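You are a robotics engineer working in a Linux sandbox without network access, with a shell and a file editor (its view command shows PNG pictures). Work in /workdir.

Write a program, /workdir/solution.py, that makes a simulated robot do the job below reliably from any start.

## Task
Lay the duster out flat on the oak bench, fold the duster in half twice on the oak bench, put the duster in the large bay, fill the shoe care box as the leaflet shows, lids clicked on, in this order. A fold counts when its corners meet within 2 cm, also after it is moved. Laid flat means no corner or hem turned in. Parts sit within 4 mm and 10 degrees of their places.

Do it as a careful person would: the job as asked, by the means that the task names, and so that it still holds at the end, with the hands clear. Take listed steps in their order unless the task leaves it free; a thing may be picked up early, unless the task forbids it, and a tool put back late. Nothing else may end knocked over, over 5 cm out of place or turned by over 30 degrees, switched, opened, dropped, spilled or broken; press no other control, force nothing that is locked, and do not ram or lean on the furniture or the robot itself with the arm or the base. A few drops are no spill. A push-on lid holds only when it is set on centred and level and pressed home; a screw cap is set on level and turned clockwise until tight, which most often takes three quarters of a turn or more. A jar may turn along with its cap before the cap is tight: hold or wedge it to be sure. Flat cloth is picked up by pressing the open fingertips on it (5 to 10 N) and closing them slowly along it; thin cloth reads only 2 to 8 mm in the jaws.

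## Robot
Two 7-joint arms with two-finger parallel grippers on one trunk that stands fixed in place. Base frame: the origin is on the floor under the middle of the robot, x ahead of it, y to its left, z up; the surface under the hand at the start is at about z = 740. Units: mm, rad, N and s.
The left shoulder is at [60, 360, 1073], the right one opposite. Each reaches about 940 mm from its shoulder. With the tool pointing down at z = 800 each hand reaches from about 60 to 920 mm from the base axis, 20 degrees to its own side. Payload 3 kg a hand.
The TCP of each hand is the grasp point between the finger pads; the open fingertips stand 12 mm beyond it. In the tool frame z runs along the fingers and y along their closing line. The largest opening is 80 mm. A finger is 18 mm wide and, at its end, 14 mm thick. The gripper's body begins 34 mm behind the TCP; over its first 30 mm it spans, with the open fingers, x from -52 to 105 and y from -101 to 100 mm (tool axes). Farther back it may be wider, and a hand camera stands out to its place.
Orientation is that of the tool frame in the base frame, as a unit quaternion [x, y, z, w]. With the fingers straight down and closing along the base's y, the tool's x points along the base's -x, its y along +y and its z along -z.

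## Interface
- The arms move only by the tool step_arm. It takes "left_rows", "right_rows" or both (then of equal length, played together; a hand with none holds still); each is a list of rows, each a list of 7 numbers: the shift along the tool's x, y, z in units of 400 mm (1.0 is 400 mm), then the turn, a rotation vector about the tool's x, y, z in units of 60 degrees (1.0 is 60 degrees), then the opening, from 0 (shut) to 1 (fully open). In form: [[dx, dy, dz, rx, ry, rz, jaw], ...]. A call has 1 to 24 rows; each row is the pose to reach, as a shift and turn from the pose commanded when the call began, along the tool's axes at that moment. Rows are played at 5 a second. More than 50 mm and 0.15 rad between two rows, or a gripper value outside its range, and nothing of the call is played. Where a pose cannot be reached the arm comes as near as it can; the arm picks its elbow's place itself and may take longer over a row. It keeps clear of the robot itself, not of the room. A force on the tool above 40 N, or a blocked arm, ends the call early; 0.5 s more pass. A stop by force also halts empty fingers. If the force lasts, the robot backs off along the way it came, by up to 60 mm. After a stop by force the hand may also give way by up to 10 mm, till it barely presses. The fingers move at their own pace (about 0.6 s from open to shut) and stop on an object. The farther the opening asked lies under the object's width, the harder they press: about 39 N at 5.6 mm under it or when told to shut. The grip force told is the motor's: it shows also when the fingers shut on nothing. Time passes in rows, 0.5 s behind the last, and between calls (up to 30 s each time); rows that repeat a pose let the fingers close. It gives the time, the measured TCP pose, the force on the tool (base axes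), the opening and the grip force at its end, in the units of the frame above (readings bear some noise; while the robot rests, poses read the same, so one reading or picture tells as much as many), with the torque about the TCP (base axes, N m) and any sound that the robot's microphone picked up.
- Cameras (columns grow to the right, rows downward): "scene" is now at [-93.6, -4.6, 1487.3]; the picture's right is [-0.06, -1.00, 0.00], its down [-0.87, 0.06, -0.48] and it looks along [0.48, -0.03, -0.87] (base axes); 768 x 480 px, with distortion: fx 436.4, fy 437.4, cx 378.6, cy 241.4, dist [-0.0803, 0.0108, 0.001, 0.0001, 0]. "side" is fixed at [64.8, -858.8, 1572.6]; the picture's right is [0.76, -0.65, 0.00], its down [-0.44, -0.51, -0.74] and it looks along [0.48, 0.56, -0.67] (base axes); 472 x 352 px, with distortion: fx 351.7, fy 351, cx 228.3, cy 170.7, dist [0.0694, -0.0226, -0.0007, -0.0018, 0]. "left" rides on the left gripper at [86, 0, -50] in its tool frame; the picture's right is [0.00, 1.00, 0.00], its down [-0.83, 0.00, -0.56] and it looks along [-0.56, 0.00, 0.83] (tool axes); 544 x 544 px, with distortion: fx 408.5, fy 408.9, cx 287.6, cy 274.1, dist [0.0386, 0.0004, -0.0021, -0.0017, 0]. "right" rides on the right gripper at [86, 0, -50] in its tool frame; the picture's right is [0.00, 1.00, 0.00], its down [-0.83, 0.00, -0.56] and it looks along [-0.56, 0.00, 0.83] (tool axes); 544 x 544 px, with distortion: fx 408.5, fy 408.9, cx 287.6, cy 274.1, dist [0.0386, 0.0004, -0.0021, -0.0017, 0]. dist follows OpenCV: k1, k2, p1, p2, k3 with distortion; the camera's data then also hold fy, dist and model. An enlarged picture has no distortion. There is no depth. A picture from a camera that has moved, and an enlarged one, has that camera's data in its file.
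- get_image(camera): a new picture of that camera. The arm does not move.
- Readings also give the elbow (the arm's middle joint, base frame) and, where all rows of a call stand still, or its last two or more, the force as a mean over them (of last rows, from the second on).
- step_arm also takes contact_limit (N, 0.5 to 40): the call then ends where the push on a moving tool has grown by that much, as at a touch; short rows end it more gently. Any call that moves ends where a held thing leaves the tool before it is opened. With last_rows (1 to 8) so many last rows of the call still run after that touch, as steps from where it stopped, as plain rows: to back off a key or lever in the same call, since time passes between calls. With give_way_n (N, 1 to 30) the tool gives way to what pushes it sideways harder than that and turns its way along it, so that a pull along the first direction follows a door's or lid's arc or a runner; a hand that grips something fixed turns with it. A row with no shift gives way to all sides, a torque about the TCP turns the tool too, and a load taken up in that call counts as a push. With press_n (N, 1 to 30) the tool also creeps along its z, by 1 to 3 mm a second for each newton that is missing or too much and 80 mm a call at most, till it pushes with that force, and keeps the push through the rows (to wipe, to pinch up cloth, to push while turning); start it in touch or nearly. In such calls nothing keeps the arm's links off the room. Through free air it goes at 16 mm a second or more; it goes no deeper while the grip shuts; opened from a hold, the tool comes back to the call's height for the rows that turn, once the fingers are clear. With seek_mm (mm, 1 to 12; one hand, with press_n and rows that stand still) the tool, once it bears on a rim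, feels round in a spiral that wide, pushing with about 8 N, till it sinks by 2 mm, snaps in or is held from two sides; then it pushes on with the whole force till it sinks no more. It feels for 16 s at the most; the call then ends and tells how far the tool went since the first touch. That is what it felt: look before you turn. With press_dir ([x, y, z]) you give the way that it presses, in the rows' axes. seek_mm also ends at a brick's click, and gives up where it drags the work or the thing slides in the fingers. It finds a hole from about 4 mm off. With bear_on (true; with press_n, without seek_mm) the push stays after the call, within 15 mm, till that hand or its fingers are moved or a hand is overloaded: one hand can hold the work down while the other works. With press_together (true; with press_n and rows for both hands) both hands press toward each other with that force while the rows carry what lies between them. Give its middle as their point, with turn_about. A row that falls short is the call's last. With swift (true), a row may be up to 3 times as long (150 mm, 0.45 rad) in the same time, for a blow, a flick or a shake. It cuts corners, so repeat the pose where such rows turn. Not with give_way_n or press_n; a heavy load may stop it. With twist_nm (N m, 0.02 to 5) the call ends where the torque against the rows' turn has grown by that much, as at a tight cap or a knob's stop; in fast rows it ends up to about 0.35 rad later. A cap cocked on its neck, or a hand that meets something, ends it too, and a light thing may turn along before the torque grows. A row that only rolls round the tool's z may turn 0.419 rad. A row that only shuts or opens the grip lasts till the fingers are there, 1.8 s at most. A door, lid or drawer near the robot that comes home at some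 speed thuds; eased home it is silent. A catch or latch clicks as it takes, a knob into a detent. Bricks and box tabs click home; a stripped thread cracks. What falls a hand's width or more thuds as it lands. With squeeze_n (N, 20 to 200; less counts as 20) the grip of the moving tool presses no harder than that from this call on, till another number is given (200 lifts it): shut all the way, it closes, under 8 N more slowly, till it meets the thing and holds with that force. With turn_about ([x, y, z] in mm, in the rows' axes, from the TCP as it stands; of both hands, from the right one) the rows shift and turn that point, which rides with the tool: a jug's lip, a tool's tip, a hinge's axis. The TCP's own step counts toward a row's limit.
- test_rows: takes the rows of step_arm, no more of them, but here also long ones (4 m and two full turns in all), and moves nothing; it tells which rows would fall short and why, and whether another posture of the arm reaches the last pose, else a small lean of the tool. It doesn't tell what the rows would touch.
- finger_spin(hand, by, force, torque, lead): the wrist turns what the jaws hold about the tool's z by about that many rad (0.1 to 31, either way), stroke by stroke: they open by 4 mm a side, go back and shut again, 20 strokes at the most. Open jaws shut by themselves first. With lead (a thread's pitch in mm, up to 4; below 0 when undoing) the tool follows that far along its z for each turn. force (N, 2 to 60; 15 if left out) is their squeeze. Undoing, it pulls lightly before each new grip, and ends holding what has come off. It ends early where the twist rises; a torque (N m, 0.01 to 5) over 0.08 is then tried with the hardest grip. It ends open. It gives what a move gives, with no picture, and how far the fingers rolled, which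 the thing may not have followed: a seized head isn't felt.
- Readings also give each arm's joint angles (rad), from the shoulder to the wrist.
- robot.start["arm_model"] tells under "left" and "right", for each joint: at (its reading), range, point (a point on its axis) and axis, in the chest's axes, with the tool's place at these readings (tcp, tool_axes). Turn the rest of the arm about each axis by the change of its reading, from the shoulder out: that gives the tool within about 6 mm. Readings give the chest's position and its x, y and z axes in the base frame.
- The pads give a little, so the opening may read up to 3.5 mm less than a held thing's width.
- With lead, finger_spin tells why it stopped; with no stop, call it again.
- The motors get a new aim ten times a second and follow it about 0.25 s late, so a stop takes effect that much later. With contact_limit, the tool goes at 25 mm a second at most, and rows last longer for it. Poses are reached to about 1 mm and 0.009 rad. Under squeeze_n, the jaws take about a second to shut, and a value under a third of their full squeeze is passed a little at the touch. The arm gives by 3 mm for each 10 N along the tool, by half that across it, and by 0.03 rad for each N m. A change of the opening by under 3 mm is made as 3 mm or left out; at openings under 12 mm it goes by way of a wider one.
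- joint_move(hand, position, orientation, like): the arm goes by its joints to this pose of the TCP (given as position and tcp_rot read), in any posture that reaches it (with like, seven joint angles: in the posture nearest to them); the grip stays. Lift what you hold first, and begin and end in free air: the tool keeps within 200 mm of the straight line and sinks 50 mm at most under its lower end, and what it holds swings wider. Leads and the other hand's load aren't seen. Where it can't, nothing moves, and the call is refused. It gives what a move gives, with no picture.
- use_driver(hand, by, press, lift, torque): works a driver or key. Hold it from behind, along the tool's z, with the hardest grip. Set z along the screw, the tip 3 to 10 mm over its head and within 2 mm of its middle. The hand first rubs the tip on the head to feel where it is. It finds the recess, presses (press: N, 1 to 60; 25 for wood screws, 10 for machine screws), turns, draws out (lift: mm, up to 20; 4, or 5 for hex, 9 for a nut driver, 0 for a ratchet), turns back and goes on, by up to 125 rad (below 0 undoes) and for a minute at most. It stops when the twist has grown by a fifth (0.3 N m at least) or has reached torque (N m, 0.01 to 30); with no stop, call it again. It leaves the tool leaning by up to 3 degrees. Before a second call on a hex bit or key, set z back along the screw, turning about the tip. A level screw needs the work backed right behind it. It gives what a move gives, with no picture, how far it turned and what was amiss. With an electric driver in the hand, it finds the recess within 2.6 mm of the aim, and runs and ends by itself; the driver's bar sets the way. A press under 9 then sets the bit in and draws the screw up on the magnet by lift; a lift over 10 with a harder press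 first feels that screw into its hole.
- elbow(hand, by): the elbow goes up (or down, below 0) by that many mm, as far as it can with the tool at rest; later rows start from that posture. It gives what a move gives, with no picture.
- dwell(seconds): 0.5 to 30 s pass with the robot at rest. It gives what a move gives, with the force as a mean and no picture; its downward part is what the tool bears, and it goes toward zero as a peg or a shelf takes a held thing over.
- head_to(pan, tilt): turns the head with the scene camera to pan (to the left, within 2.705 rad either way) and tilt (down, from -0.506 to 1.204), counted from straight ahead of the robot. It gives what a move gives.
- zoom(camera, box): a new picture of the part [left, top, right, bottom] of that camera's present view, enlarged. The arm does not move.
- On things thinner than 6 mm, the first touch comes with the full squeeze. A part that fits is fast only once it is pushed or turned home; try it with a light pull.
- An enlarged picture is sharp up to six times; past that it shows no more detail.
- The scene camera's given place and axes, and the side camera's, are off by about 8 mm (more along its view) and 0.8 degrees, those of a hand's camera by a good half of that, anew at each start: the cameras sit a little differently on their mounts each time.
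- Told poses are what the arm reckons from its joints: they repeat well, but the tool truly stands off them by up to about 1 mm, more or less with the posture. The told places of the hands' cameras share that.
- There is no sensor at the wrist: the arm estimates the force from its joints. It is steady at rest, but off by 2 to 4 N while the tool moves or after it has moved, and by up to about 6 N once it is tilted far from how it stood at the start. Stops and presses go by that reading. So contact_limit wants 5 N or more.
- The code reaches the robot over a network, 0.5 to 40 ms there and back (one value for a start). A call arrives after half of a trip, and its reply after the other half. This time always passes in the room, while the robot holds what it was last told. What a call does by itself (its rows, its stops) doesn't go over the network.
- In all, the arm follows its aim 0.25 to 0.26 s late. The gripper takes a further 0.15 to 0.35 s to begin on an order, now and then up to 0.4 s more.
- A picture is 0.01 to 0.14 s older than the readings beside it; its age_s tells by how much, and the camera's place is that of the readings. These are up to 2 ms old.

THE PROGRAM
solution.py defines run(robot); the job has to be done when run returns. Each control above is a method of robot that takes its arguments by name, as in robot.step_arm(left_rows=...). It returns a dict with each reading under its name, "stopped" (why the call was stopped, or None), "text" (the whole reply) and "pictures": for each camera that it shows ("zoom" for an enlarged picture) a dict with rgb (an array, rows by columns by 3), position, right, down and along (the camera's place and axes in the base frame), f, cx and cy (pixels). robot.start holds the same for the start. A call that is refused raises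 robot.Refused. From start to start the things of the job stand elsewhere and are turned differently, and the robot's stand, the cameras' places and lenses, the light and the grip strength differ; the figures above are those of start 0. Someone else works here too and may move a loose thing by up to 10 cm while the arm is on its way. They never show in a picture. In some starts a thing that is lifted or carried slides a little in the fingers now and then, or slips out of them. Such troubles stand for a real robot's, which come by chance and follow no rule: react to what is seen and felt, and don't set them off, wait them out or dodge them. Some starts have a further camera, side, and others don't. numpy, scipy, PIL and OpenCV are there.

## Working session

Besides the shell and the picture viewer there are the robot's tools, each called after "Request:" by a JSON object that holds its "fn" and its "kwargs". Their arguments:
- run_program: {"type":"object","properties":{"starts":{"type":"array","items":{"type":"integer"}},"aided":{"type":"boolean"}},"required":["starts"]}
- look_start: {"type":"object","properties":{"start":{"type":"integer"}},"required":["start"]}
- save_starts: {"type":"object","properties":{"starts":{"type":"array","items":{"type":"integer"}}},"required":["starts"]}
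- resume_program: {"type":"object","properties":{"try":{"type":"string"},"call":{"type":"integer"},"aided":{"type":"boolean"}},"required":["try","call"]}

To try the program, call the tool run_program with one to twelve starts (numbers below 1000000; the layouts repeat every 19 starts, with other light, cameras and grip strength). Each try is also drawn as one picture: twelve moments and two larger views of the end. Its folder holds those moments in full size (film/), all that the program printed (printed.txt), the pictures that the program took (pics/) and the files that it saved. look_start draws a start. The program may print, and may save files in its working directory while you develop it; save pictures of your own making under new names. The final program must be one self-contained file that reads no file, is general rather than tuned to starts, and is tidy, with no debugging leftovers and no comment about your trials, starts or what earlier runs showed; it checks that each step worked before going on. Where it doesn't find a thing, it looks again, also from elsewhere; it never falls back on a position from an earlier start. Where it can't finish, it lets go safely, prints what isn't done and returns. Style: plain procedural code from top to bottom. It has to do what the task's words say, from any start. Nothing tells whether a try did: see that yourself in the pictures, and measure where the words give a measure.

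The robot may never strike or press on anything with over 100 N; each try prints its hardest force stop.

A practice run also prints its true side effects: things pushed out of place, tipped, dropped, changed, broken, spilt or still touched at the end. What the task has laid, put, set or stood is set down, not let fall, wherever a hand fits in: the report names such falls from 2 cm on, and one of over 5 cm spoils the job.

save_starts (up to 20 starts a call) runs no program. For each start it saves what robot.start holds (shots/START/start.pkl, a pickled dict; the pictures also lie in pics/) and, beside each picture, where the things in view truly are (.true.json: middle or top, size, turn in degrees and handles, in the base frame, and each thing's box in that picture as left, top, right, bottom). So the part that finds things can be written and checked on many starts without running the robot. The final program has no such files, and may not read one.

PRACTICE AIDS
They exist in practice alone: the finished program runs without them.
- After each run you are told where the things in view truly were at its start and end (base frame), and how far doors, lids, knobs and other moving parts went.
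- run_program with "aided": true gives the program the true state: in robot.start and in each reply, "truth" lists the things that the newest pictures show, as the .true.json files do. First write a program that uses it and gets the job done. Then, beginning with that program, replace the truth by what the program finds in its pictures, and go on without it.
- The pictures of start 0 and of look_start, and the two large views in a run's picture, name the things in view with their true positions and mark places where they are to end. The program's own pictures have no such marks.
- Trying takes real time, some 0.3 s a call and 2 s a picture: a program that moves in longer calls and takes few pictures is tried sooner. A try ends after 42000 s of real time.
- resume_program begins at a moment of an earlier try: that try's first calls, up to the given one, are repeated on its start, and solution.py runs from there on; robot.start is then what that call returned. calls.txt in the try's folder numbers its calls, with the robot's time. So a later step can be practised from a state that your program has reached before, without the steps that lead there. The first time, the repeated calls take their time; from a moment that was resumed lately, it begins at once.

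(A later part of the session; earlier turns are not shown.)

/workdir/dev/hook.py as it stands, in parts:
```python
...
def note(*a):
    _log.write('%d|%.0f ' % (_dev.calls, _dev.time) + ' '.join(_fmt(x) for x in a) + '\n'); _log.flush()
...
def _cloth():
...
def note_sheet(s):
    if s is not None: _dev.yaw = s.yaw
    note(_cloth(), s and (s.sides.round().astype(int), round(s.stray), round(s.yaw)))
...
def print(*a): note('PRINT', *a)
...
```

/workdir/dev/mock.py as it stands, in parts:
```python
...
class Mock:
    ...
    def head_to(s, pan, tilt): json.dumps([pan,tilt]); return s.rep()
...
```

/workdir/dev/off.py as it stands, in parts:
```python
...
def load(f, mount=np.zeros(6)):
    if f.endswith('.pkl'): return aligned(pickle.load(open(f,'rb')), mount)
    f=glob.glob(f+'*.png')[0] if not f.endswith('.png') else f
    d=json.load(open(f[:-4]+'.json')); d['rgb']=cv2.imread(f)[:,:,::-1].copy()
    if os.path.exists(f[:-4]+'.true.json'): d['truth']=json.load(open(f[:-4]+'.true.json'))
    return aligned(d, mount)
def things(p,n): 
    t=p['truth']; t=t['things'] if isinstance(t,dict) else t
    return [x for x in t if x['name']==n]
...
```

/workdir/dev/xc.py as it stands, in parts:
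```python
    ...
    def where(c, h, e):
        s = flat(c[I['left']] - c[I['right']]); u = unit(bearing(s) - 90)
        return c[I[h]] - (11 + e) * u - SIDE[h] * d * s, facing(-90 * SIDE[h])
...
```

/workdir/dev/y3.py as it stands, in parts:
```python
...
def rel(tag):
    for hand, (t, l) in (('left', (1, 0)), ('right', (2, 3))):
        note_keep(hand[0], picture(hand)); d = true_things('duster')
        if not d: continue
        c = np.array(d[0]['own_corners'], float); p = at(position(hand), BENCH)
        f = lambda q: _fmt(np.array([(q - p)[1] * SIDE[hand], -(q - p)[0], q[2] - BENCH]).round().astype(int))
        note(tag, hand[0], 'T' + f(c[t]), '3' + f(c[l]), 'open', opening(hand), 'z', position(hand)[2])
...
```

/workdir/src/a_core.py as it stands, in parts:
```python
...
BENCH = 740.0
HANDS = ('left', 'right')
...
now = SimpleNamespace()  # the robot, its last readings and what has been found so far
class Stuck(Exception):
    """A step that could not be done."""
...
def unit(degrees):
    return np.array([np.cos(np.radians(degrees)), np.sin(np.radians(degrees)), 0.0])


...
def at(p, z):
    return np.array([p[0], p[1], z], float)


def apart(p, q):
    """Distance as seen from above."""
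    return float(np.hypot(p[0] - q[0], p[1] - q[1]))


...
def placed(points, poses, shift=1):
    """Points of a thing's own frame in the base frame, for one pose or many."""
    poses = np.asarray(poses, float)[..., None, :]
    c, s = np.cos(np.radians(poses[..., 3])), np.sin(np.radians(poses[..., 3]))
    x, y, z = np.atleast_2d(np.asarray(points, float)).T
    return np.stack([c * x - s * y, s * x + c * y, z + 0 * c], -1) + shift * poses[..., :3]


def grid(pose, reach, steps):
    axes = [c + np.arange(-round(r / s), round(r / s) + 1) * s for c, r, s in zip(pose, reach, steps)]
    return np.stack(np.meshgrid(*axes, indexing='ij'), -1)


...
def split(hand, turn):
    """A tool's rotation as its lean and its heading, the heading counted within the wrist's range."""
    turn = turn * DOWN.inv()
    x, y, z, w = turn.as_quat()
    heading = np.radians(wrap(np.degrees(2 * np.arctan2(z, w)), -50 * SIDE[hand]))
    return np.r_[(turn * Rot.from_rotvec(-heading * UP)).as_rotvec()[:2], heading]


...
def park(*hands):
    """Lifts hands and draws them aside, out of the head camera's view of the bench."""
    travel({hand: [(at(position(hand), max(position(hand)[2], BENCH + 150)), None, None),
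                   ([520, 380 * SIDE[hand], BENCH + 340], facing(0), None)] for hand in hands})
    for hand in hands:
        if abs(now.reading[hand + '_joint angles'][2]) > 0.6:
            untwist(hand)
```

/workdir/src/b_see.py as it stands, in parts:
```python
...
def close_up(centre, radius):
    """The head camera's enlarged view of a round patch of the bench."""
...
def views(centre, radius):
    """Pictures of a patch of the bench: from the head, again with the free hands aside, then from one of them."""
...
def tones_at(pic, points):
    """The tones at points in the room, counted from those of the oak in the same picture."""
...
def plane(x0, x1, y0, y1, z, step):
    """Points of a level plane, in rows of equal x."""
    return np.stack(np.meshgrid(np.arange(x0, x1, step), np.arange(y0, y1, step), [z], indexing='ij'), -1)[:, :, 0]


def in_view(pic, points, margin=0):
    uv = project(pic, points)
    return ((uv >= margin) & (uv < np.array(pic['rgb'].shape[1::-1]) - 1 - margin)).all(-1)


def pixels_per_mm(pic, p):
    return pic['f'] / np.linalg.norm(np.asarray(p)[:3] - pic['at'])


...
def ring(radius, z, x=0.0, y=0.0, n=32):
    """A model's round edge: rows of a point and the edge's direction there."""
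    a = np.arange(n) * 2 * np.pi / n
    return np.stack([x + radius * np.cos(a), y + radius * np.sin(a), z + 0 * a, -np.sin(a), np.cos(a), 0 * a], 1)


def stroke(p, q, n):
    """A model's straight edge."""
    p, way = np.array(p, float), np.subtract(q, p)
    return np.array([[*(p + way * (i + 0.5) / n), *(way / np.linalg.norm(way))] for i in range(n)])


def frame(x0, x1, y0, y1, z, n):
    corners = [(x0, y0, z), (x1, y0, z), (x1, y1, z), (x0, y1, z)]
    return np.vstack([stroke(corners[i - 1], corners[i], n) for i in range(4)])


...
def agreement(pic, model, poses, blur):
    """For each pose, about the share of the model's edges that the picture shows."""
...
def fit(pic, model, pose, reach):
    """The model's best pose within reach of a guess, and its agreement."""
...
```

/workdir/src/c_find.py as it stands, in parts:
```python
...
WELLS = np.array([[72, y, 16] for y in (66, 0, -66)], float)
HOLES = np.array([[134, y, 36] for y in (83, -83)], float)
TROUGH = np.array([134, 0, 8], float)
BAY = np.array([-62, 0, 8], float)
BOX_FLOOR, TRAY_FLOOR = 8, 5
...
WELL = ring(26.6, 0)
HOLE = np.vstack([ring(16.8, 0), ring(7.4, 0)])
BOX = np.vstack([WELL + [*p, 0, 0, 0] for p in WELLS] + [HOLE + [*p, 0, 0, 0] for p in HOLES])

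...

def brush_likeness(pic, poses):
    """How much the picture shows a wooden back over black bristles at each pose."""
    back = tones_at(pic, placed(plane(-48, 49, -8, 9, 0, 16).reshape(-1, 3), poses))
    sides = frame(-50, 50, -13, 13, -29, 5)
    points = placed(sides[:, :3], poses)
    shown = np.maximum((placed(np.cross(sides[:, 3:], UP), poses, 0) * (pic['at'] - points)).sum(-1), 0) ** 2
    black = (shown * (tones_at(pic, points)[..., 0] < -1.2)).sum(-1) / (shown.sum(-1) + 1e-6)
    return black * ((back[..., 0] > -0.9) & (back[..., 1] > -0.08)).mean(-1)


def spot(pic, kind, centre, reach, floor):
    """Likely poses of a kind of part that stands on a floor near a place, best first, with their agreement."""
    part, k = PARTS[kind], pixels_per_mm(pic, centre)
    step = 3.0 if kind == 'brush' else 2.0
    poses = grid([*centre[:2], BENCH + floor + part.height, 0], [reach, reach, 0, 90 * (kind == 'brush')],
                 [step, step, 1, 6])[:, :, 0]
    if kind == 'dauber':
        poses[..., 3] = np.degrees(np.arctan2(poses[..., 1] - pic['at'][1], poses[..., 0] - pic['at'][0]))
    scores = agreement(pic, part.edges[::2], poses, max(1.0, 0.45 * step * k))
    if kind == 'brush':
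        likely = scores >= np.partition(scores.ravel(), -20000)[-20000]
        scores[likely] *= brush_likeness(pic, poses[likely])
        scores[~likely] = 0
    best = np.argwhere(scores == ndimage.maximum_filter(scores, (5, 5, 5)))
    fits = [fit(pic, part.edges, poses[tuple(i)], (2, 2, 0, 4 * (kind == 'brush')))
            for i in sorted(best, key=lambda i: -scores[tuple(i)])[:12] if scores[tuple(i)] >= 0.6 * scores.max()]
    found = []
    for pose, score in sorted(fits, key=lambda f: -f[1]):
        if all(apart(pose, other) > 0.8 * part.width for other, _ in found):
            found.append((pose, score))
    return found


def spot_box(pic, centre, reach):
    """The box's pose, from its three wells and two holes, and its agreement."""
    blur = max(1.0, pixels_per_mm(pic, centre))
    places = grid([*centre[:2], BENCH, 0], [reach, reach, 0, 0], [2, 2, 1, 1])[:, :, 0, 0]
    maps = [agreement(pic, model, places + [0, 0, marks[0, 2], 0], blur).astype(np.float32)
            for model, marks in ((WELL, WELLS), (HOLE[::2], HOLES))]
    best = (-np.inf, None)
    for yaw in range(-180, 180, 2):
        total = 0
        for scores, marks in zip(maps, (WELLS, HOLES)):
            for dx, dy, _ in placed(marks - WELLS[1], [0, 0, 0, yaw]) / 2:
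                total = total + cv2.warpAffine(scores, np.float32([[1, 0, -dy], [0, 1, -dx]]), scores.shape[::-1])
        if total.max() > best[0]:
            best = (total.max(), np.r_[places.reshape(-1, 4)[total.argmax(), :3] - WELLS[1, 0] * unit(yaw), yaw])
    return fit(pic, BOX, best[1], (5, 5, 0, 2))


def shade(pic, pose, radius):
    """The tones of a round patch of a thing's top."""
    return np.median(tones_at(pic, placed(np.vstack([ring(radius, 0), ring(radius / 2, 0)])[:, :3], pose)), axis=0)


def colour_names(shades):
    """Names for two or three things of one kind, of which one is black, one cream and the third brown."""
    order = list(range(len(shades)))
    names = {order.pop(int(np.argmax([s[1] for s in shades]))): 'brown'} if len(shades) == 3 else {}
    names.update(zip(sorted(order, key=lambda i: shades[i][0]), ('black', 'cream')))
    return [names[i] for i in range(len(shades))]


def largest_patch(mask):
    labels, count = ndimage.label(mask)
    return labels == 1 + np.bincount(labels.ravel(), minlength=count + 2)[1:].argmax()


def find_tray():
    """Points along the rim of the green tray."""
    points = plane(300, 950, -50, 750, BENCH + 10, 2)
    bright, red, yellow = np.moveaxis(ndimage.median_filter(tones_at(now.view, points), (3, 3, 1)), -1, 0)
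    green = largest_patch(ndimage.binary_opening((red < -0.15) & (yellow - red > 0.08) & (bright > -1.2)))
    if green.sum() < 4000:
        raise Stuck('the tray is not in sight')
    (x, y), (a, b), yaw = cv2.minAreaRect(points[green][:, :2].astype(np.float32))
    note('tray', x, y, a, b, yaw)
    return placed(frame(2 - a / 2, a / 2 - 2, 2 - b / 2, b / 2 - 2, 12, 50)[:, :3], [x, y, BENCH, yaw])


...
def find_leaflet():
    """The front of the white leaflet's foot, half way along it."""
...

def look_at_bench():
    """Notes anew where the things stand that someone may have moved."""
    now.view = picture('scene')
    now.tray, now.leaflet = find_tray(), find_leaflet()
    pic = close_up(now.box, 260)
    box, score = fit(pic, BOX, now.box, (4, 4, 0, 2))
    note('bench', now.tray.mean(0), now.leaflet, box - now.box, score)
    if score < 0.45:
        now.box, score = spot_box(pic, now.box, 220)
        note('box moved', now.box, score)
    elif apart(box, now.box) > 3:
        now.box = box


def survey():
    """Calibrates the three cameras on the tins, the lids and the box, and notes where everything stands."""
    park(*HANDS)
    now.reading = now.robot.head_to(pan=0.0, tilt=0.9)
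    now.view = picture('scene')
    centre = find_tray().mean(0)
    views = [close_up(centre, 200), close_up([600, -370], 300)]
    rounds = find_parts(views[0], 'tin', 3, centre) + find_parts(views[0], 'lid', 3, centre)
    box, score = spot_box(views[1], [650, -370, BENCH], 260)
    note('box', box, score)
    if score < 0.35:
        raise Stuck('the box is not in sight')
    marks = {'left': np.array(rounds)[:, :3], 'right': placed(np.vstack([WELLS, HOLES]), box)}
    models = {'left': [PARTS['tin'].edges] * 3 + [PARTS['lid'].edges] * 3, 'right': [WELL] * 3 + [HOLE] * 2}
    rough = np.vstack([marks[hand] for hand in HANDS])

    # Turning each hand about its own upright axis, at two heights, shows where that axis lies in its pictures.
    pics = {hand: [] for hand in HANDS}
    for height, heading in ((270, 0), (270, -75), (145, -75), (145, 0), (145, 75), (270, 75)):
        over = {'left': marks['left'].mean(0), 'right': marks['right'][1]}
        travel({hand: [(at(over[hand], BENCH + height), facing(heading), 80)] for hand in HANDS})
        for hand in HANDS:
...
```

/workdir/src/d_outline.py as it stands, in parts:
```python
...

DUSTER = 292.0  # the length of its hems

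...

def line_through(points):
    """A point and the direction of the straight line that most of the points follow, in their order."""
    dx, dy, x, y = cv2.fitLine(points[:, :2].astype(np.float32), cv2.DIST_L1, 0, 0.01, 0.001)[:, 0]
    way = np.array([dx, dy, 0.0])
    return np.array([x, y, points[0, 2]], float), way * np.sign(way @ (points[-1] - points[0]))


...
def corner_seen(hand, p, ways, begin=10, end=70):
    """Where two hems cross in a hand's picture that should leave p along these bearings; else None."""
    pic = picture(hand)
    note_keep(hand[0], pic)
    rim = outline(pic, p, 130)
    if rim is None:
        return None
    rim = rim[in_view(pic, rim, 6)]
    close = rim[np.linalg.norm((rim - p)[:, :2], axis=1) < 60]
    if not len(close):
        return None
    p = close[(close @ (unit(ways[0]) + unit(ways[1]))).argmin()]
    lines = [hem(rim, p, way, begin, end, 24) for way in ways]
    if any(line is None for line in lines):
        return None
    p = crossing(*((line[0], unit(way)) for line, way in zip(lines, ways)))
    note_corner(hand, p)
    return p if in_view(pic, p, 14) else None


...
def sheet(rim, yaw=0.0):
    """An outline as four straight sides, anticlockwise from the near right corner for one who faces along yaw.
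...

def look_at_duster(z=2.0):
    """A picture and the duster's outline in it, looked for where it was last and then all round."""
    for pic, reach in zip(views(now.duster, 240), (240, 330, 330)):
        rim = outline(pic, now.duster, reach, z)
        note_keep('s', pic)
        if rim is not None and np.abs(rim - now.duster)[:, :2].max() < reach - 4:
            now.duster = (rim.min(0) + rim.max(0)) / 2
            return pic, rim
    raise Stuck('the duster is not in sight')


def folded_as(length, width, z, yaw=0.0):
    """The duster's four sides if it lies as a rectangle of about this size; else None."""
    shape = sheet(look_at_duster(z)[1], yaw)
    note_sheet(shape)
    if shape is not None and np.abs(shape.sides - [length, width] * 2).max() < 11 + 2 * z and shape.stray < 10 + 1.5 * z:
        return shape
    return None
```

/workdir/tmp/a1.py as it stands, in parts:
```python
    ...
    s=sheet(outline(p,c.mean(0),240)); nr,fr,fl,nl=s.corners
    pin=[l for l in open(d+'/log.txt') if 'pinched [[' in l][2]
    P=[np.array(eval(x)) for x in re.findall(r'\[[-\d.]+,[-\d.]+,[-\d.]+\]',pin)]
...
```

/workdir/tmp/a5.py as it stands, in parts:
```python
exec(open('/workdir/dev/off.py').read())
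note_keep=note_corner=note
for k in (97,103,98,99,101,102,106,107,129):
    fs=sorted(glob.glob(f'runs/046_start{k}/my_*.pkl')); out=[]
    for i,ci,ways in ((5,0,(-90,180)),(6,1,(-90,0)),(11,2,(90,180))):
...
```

View /workdir/tmp/m.png

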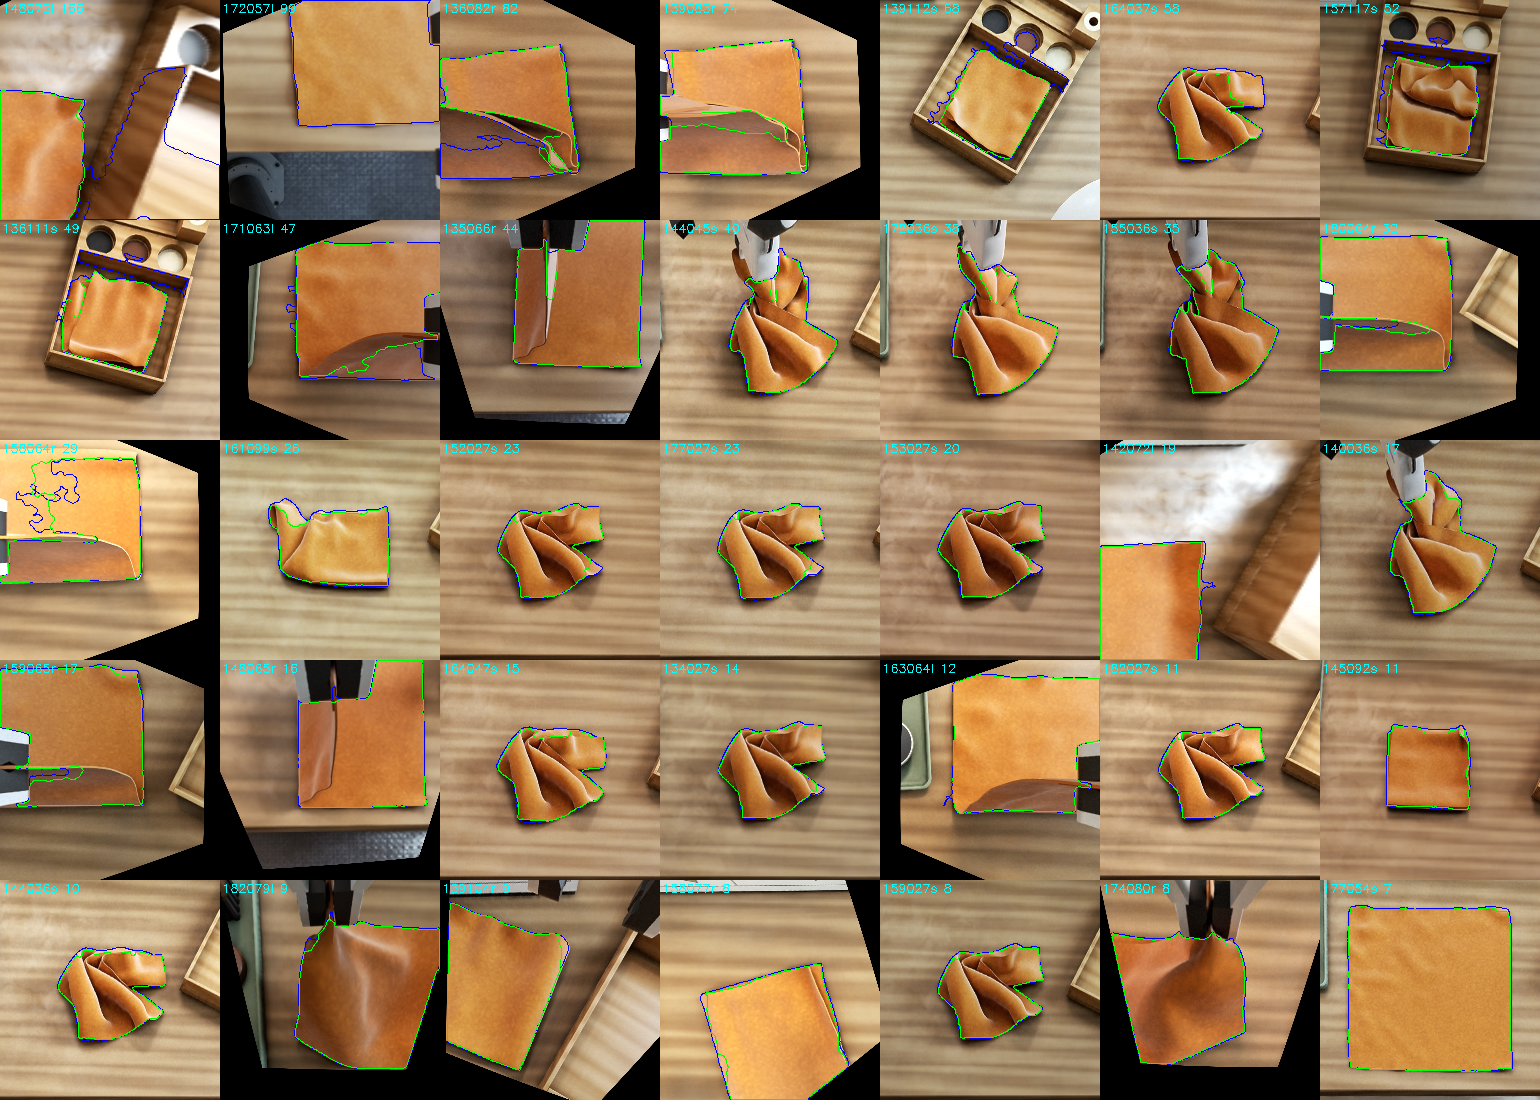

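```bash
cd /workdir; python3 - <<'E'
s=open('src/d_outline.py').read()
a=s.index('DUSTER = 292.0'); b=s.index('def line_through')
s=s[:a]+'''DUSTER = 294.0  # the length of its hems


def orange(pic, points):
    """Above zero where a point has the duster's colour: pinker than oak in its sheen, deeper in its folds."""
    bright, red, yellow = np.moveaxis(tones_at(pic, points), -1, 0)
    sheen = red - 0.2 * yellow + 0.25 * bright - 0.045
    deep = (red + 0.4 * yellow + 0.38 * np.maximum(bright, -1.0) - 0.25) / 3
    overexposed = np.where(bright + red + pic['oak'][:2].sum() > 5.53, (yellow - 0.1) / 2, -1)
    return np.where(in_view(pic, points), np.clip(np.max([sheen, deep, overexposed], axis=0), -0.06, 0.3), -0.06)


def from_box(points):
    """Points in the box's own frame."""
    return placed(np.reshape(points, (-1, 3)) - now.box[:3], [0, 0, 0, -now.box[3]]).reshape(np.shape(points))


def behind_box(pic, points):
    rim_high = points + (pic['at'] - points) * (BENCH + 36 - points[..., 2:]) / (pic['at'][2] - points[..., 2:])
    return np.any([(np.abs(from_box(p))[..., :2] < [163, 108]).all(-1) for p in (points, rim_high)], axis=0)


def cloth_mask(pic, points, strict):
    """Where the duster shows. Strictly, a sharp edge has to part it from wood that is tinted by its light."""
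    score = orange(pic, points)
    mask = ndimage.gaussian_filter(np.minimum(score, 0.06), 0.8) > 0
    if not strict or mask.sum() < 2500:
        return mask
    score = ndimage.gaussian_filter(score, 1.0)
    sure = ndimage.binary_erosion(score > 0.35 * np.percentile(score[mask], 70), iterations=2)
    seeds = np.where(sure, 2, ndimage.binary_erosion(score < -0.01, border_value=1)).astype(np.int32)
    colours = cv2.GaussianBlur(tones_at(pic, points), (0, 0), 0.7) * [50, 260, 120] + [128, 60, 80]
    return np.abs(cv2.watershed(np.clip(colours, 0, 255).astype(np.uint8), seeds) - 0.5) > 1


def outline(pic, centre, reach, z=2.0, strict=False, beside_box=True):
    """The duster's outline as it shows on a level plane: a point for each mm, anticlockwise; else None."""
    points = plane(centre[0] - reach, centre[0] + reach, centre[1] - reach, centre[1] + reach, BENCH + z, 1)
    disc = cv2.getStructuringElement(cv2.MORPH_ELLIPSE, (7, 7))
    mask = cloth_mask(pic, points, strict)
    mask[[0, -1]] = mask[:, [0, -1]] = False
    if beside_box:
        mask &= ~behind_box(pic, points)
    mask = ndimage.binary_fill_holes(cv2.morphologyEx(mask.astype(np.uint8), cv2.MORPH_CLOSE, disc)).astype(np.uint8)
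    core = largest_patch(cv2.morphologyEx(mask, cv2.MORPH_OPEN, disc, iterations=3)).astype(np.uint8)
    if core.sum() < 2500:
        return None
    mask &= cv2.dilate(core, disc, iterations=5)
    rim = max(cv2.findContours(mask, cv2.RETR_EXTERNAL, cv2.CHAIN_APPROX_NONE)[0], key=len)[:, 0]
    rim = ndimage.gaussian_filter1d(points[rim[:, 1], rim[:, 0]], 1.0, axis=0, mode='wrap')
    along = np.r_[0, np.cumsum(np.linalg.norm(np.diff(rim, axis=0), axis=1))]
    return np.stack([np.interp(np.arange(along[-1]), along, v) for v in rim.T], 1)


'''+s[b:]
s=s.replace("rim = outline(pic, p, 130)\n","rim = outline(pic, p, 130, strict=True)\n")
open('src/d_outline.py','w').write(s)
E
cat > /tmp/v.py <<'E'
exec(open('/workdir/dev/off.py').read())
def note_keep(*a): pass
def note_corner(*a): pass
real=outline; ims=[]; E={}
for d in sorted(glob.glob('runs/05*_start*')):
    L=open(d+'/log.txt').read().split('\n'); fs=sorted(glob.glob(d+'/my_*.pkl'))
    now.box=np.array(eval(re.search(r'found (\[.*?\])',"\n".join(L)).group(1)))
    yaws=[(int(l.split('|')[0]),int(re.search(r',(-?\d+)\]$',l).group(1))) for l in L if ('OPEN' in l or 'FOLD1' in l) and l.endswith(']')]
    v=[int(l.split()[-1]) for l in L if 'VARIANT' in l and '050' in d]
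    for i,f in enumerate(fs):
        call=int(f[-8:-5]); h=f[-5]
        if h not in 'lr' or not yaws or call<yaws[0][0] or '164' in d: continue
        p=pickle.load(open(f,'rb')); t=things(p,'duster')
        if not t: continue
        c=np.array(t[0]['own_corners'],float); way=[y for k,y in yaws if k<=call][-1]; S=1 if h=='l' else -1; n=i-[j for j,g in enumerate(fs) if int(g[-8:-5])==yaws[0][0]][0]
        if n in(1,2): kind,g,args='near',c[1 if S>0 else 2],((way,way-90*S),)
        elif n in(3,4): kind,g,args='far',c[0 if S>0 else 3],((way+180,way-90*S),3,35)
        elif v and n in(7,8) and (v[0]%2==1)==(S>0): kind,g,args='end',c[3 if S>0 else 0],((way+180,way-90*S),)
        elif v and n==11: kind,g,args='free',c[0 if S>0 else 3],((-90*S,180),)
        else: continue
        picture=lambda hand:p; out=[]
        for strict in (False,True):
            outline=lambda *a,**k: real(*a,strict=strict)
            r=corner_seen(h,at(g+[3,-2,0],742),*args); out.append(None if r is None else (g-r)[:2].round().astype(int).tolist())
        E.setdefault(kind+h,[]).append((d[-3:],out))
for k,v in E.items(): print(k,' '.join('%s:%s%s'%(n,a,'' if a and b and max(abs(np.subtract(a,b)))<2 or a==b else '>%s'%b) for n,(a,b) in v).replace(', ',','))
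E
python3 /tmp/v.py
```

```text
nearl 152:[2,-1]>[3,-3] 153:[2,1] 154:[1,-3]>[3,-3] 155:[2,-3]>[4,-4] 156:[2,-1]>[3,-3] 157:[1,-4]>[1,-6] 158:[2,4] 159:[4,-2] 161:[5,0] 163:[3,-1]>[5,-1] 167:[2,0] 171:[4,1]>[4,-1] 172:[2,-1] 173:[4,1]>[5,3] 174:[3,-3] 175:[3,-2] 176:[3,0]>[5,-1] 177:[2,-4] 180:[2,0] 182:[1,0]>[3,-1] 183:[3,-3]
nearr 152:[3,-1] 153:[2,0] 154:[1,0] 155:[0,-1] 156:[0,0] 157:[1,1] 158:[2,-3] 159:[2,-3] 161:[2,-4] 163:[2,-2] 167:[1,1]>[3,1] 171:[1,-1] 172:[-1,-2] 173:[2,-2] 174:[-1,-1] 175:[0,0] 176:[2,-2] 177:[-1,0]>[1,0] 180:[1,-1]>[3,-1] 182:[2,-1] 183:[0,-2]
farl 152:None 153:None 154:None 155:None 156:None 157:None 158:None 159:None 161:None 163:None 167:None 171:None 172:None 173:None 174:None 175:None 176:None 177:None 180:None 182:[1,-2] 183:None
farr 152:[1,-3] 153:[-2,2] 154:[-6,5]>[-3,3] 155:None 156:[-3,3] 157:None>[-3,3] 158:[6,-3]>[8,-2] 159:[-1,1] 161:None 163:None 167:[1,2]>[-1,3] 171:[0,1] 172:[-3,0]>[-5,3] 173:None>[-2,0] 174:[-3,2] 175:[-1,1]>[-1,3] 176:[0,2] 177:[-3,3] 180:[-1,3]>[0,5] 182:[-1,0] 183:[-4,3]
endr 152:[1,-6] 154:[-5,-4] 156:[-3,-2] 158:[-3,-4] 161:[-6,-7]
freer 152:[-1,5] 154:[-6,27]>[2,26] 156:[1,19] 158:[1,7]>[3,8] 161:None
endl 153:None>[-11,4] 155:[-5,-32]>[-6,-14] 157:[-7,-6]>[-7,-1] 159:[-5,-2] 163:[4,-14]>[-5,1] 167:[-3,-7]
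freel 157:[-10,6]>[-11,1] 159:[9,-45] 163:[1,-5]>[2,-8] 167:[20,-9]>[7,-10]
```

```bash
cd /workdir; python3 - <<'E'
s=open('src/d_outline.py').read()
s=s.replace("return np.abs(cv2.watershed(np.clip(colours, 0, 255).astype(np.uint8), seeds) - 0.5) > 1","return cv2.watershed(np.clip(colours, 0, 255).astype(np.uint8), seeds) == 2")
a=s.index('def from_box'); b=s.index('def behind_box')
s=s[:a]+s[b:]
a=s.index('def look_at_duster')
s=s[:a]+'''def look_at_duster(z=2.0):
    """A picture and the duster's outline in it, looked for where it was last and then all round."""
    for pic, reach in zip(views(now.duster, 240), (240, 330, 330)):
        rim = outline(pic, now.duster, reach, z)
        note_keep('s', pic)
        if rim is not None and np.abs(rim - now.duster)[:, :2].max() < reach - 4:
            now.duster = (rim.min(0) + rim.max(0)) / 2
            return pic, rim
    raise Stuck('the duster is not in sight')


def folded_as(length, width, z, yaw=0.0):
    """The duster's four sides if it lies on the bench as a rectangle of about this size and height; else None."""
    look_at_bench()
    pic, rim = look_at_duster(z)
    for rim in (rim, outline(pic, now.duster, 240, z, strict=True)):
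        shape = None if rim is None else sheet(rim, yaw)
        note_sheet(shape)
        if shape and np.abs(shape.sides - [length, width] * 2).max() < 3 + 4 * z and shape.stray < 5 + 2.5 * z:
            return shape
    return None


def duster_in_bay():
    """Whether the duster shows as a small square within the bay's walls."""
    bay = placed(BAY, now.box)[0]
    for pic in views(bay, 240):
        rim = outline(pic, bay, 220, 16, strict=True, beside_box=False)
        note_keep('s', pic)
        if rim is not None:
            rim = from_box(rim) - BAY
            note('bay', _cloth(), rim.min(0)[:2], rim.max(0)[:2])
            if (np.abs(rim[:, :2]) < [102, 108]).all() and np.ptp(rim[:, :2], axis=0).min() > 115:
                return True
    return False
'''
open('src/d_outline.py','w').write(s)

s=open('src/c_find.py').read()
a=s.index('BOX = np.vstack'); b=s.index('def brush_likeness')
s=s[:a]+'''
# A part's pose is that of the middle of its top. 'width' lies between the fingers, and their tips reach 'depth'
# down from the top. 'carried' and 'seated' are the top's height over the bench on its way and in the box.
PARTS = {
    'tin': SimpleNamespace(height=21, width=51, depth=10, carried=67, seated=29,
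                           edges=np.vstack([ring(23.3, 0), ring(25.1, 0)])),
    'lid': SimpleNamespace(height=10, width=55, depth=8, carried=64, seated=31.5,
                           edges=np.vstack([ring(18.3, 0), ring(21, 0), ring(27.3, 0)])),
    'brush': SimpleNamespace(height=37, width=38, depth=13, carried=83, seated=45, edges=np.vstack(
        [stroke((-53, y, -3), (53, y, -3), 20) for y in (-18.5, 18.5)]
        + [stroke((x, -13, -3), (x, 13, -3), 12) for x in (-59, 59)])),
    'dauber': SimpleNamespace(height=90, width=26, depth=22, carried=136, seated=98, edges=np.vstack(
        [ring(13.2, 0)] + [stroke((0, y, -2), (0, y, -10), 4) for y in (-13.3, 13.3)]
        + [stroke((0, y, -21), (0, y, -28), 4) for y in (-13.1, 13.1)]
        + [stroke((0, y, -44), (0, y, -60), 8) for y in (-6.8, 6.8)])),
}


def from_box(points):
    """Points in the box's own frame."""
    return placed(np.reshape(points, (-1, 3)) - now.box[:3], [0, 0, 0, -now.box[3]]).reshape(np.shape(points))


def home(name):
    """The pose in the box that a part of a kind and a colour is to have."""
    kind, colour = name
    place = TROUGH if kind == 'brush' else (now.holes if kind == 'dauber' else now.wells)[colour]
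    return np.r_[placed(at(place, PARTS[kind].seated), now.box)[0], now.box[3] + 90]


def box_marks():
    """The round edges that the box shows as it is filled by now, each with its place in the box."""
    wells = {tuple(p[:2]): (WELL, p) for p in WELLS}
    for kind, colour in now.stowed:
        if kind in ('tin', 'lid'):
            p = now.wells[colour]
            wells[tuple(p[:2])] = (PARTS[kind].edges, at(p, PARTS[kind].seated))
    return list(wells.values()) + [(HOLE, p) for p in HOLES]


def box_edges():
    return np.vstack([model + [*p, 0, 0, 0] for model, p in box_marks()])


def floor_at(p):
    """How high above the bench a part at this place stands."""
    if (np.abs(from_box(p[:3]))[:2] < [160, 105]).all():
        return WELLS[0, 2]
    return TRAY_FLOOR * (cv2.pointPolygonTest(now.tray[:, :2].astype(np.float32), (float(p[0]), float(p[1])), False) > 0)


def at_height(pic, pose, z):
    """The pose at another height that looks the same from the camera."""
    return np.r_[pose[:3] + (pose[:3] - pic['at']) * (z - pose[2]) / (pose[2] - pic['at'][2]), pose[3]]


'''+s[b:]
s=s.replace('''    for pose, score in sorted(fits, key=lambda f: -f[1]):
        if all(''','''    for pose, score in sorted(fits, key=lambda f: -f[1]):
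        if kind == 'tin' and fit(pic, PARTS['lid'].edges, at_height(pic, pose, pose[2] - 11), (6, 6, 0, 0))[1] > score:
            continue
        if all(''')
a=s.index('def spot_box'); b=s.index('def shade')
s=s[:a]+'''def spot_box(pic, centre, reach):
    """The box's pose, from its three wells and two holes, and its agreement."""
    blur = max(1.0, pixels_per_mm(pic, centre))
    places = grid([*centre[:2], BENCH, 0], [reach, reach, 0, 0], [2, 2, 1, 1])[:, :, 0, 0]
    maps = [(agreement(pic, model[::len(model) // 32], places + [0, 0, p[2], 0], blur).astype(np.float32), p)
            for model, p in box_marks()]
    best = (-np.inf, None)
    for yaw in range(-180, 180, 2):
        total = 0
        for scores, p in maps:
            dx, dy, _ = placed(p - WELLS[1], [0, 0, 0, yaw])[0] / 2
            total = total + cv2.warpAffine(scores, np.float32([[1, 0, -dy], [0, 1, -dx]]), scores.shape[::-1])
        if total.max() > best[0]:
            best = (total.max(), np.r_[places.reshape(-1, 4)[total.argmax(), :3] - WELLS[1, 0] * unit(yaw), yaw])
    return fit(pic, box_edges(), best[1], (5, 5, 0, 2))


def find_box():
    """Notes anew where the box stands, unless that is where it stood."""
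    for pic in views(now.box, 260):
        box, score = fit(pic, box_edges(), now.box, (4, 4, 0, 2))
        if score < 0.5:
            note_keep('b', pic)
            box, score = max((box, score), spot_box(pic, now.box, 220), key=lambda found: found[1])
        if score < 0.55 or apart(box, now.box) > 2: note('box?', box - now.box, score)
        if score > 0.35:
            now.box = box if apart(box, now.box) > 3 or abs(box[3] - now.box[3]) > 1.5 else now.box
            return
    raise Stuck('the box is not in sight')


'''+s[b:]
s=s.replace('''def largest_patch(mask):''','''def colour_of(pic, kind, pose):
    bright, red, yellow = shade(pic, pose, 0.3 * PARTS[kind].width)
    return 'brown' if kind == 'brush' or red + 0.5 * yellow > -0.13 else 'cream' if bright > 0.22 else 'black'


def largest_patch(mask):''')
a=s.index('def look_at_bench'); b=s.index('def survey')
s=s[:a]+'''def look_at_bench():
    """Notes anew where the tray, the leaflet and the box stand."""
    now.view = picture('scene')
    now.tray, now.leaflet = find_tray(), find_leaflet()
    find_box()


def find_part(name):
    """Looks all round the place where a part was last."""
    kind, last = name[0], now.parts[name]
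    for pic in views(last, 210):
        found = [(pose, score) for pose, score in spot(pic, kind, last, 150, floor_at(last))
                 if score > 0.47 and colour_of(pic, kind, pose) == name[1]]
        note('search', name, last, found)
        note_keep('p', pic)
        if found:
            pose = found[0][0]
            now.parts[name] = at_height(pic, pose, BENCH + floor_at(pose) + PARTS[kind].height)
            return
    raise Stuck('the %s %s is not in sight' % name[::-1])


def look_around():
    """Notes anew where everything stands that someone may have moved."""
    park(*HANDS)
    look_at_bench()
    pic = close_up(now.tray.mean(0), 200)
    for name, pose in now.parts.items():
        pose, score = fit(pic, PARTS[name[0]].edges, pose, (2, 2, 0, 0))
        if score < 0.47 or colour_of(pic, name[0], pose) != name[1]:
            note('doubt', name, score, shade(pic, pose, 10))
            find_part(name)


'''+s[b:]
s=s.replace("def survey():","def survey(pan, tilt):").replace("head_to(pan=0.0, tilt=0.9)","head_to(pan=pan, tilt=tilt)")
s=s.replace("    note('tray', x, y, a, b, yaw)\n","")
open('src/c_find.py','w').write(s)
E
grep -n 'BOX\b' src/*.py | head; sed -n 1,16p src/c_find.py
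```

```text
src/e_parts.py:85:    box, score = fit(pic, BOX, now.box, (3, 3, 0, 1.5))


# ---------------------------------------------------------------- the things

# The box in its own frame: x runs from the large bay to the trough, z counts from the bench.
WELLS = np.array([[72, y, 16] for y in (66, 0, -66)], float)
HOLES = np.array([[134, y, 36] for y in (83, -83)], float)
TROUGH = np.array([134, 0, 8], float)
BAY = np.array([-62, 0, 8], float)
BOX_FLOOR, TRAY_FLOOR = 8, 5
BOX_RIM = frame(-160, 160, -105, 105, 36, 40)
WELL = ring(26.6, 0)
HOLE = np.vstack([ring(16.8, 0), ring(7.4, 0)])

# A part's pose is that of the middle of its top. 'width' lies between the fingers, and their tips reach 'depth'
# down from the top. 'carried' and 'seated' are the top's height over the bench on its way and in the box.
```

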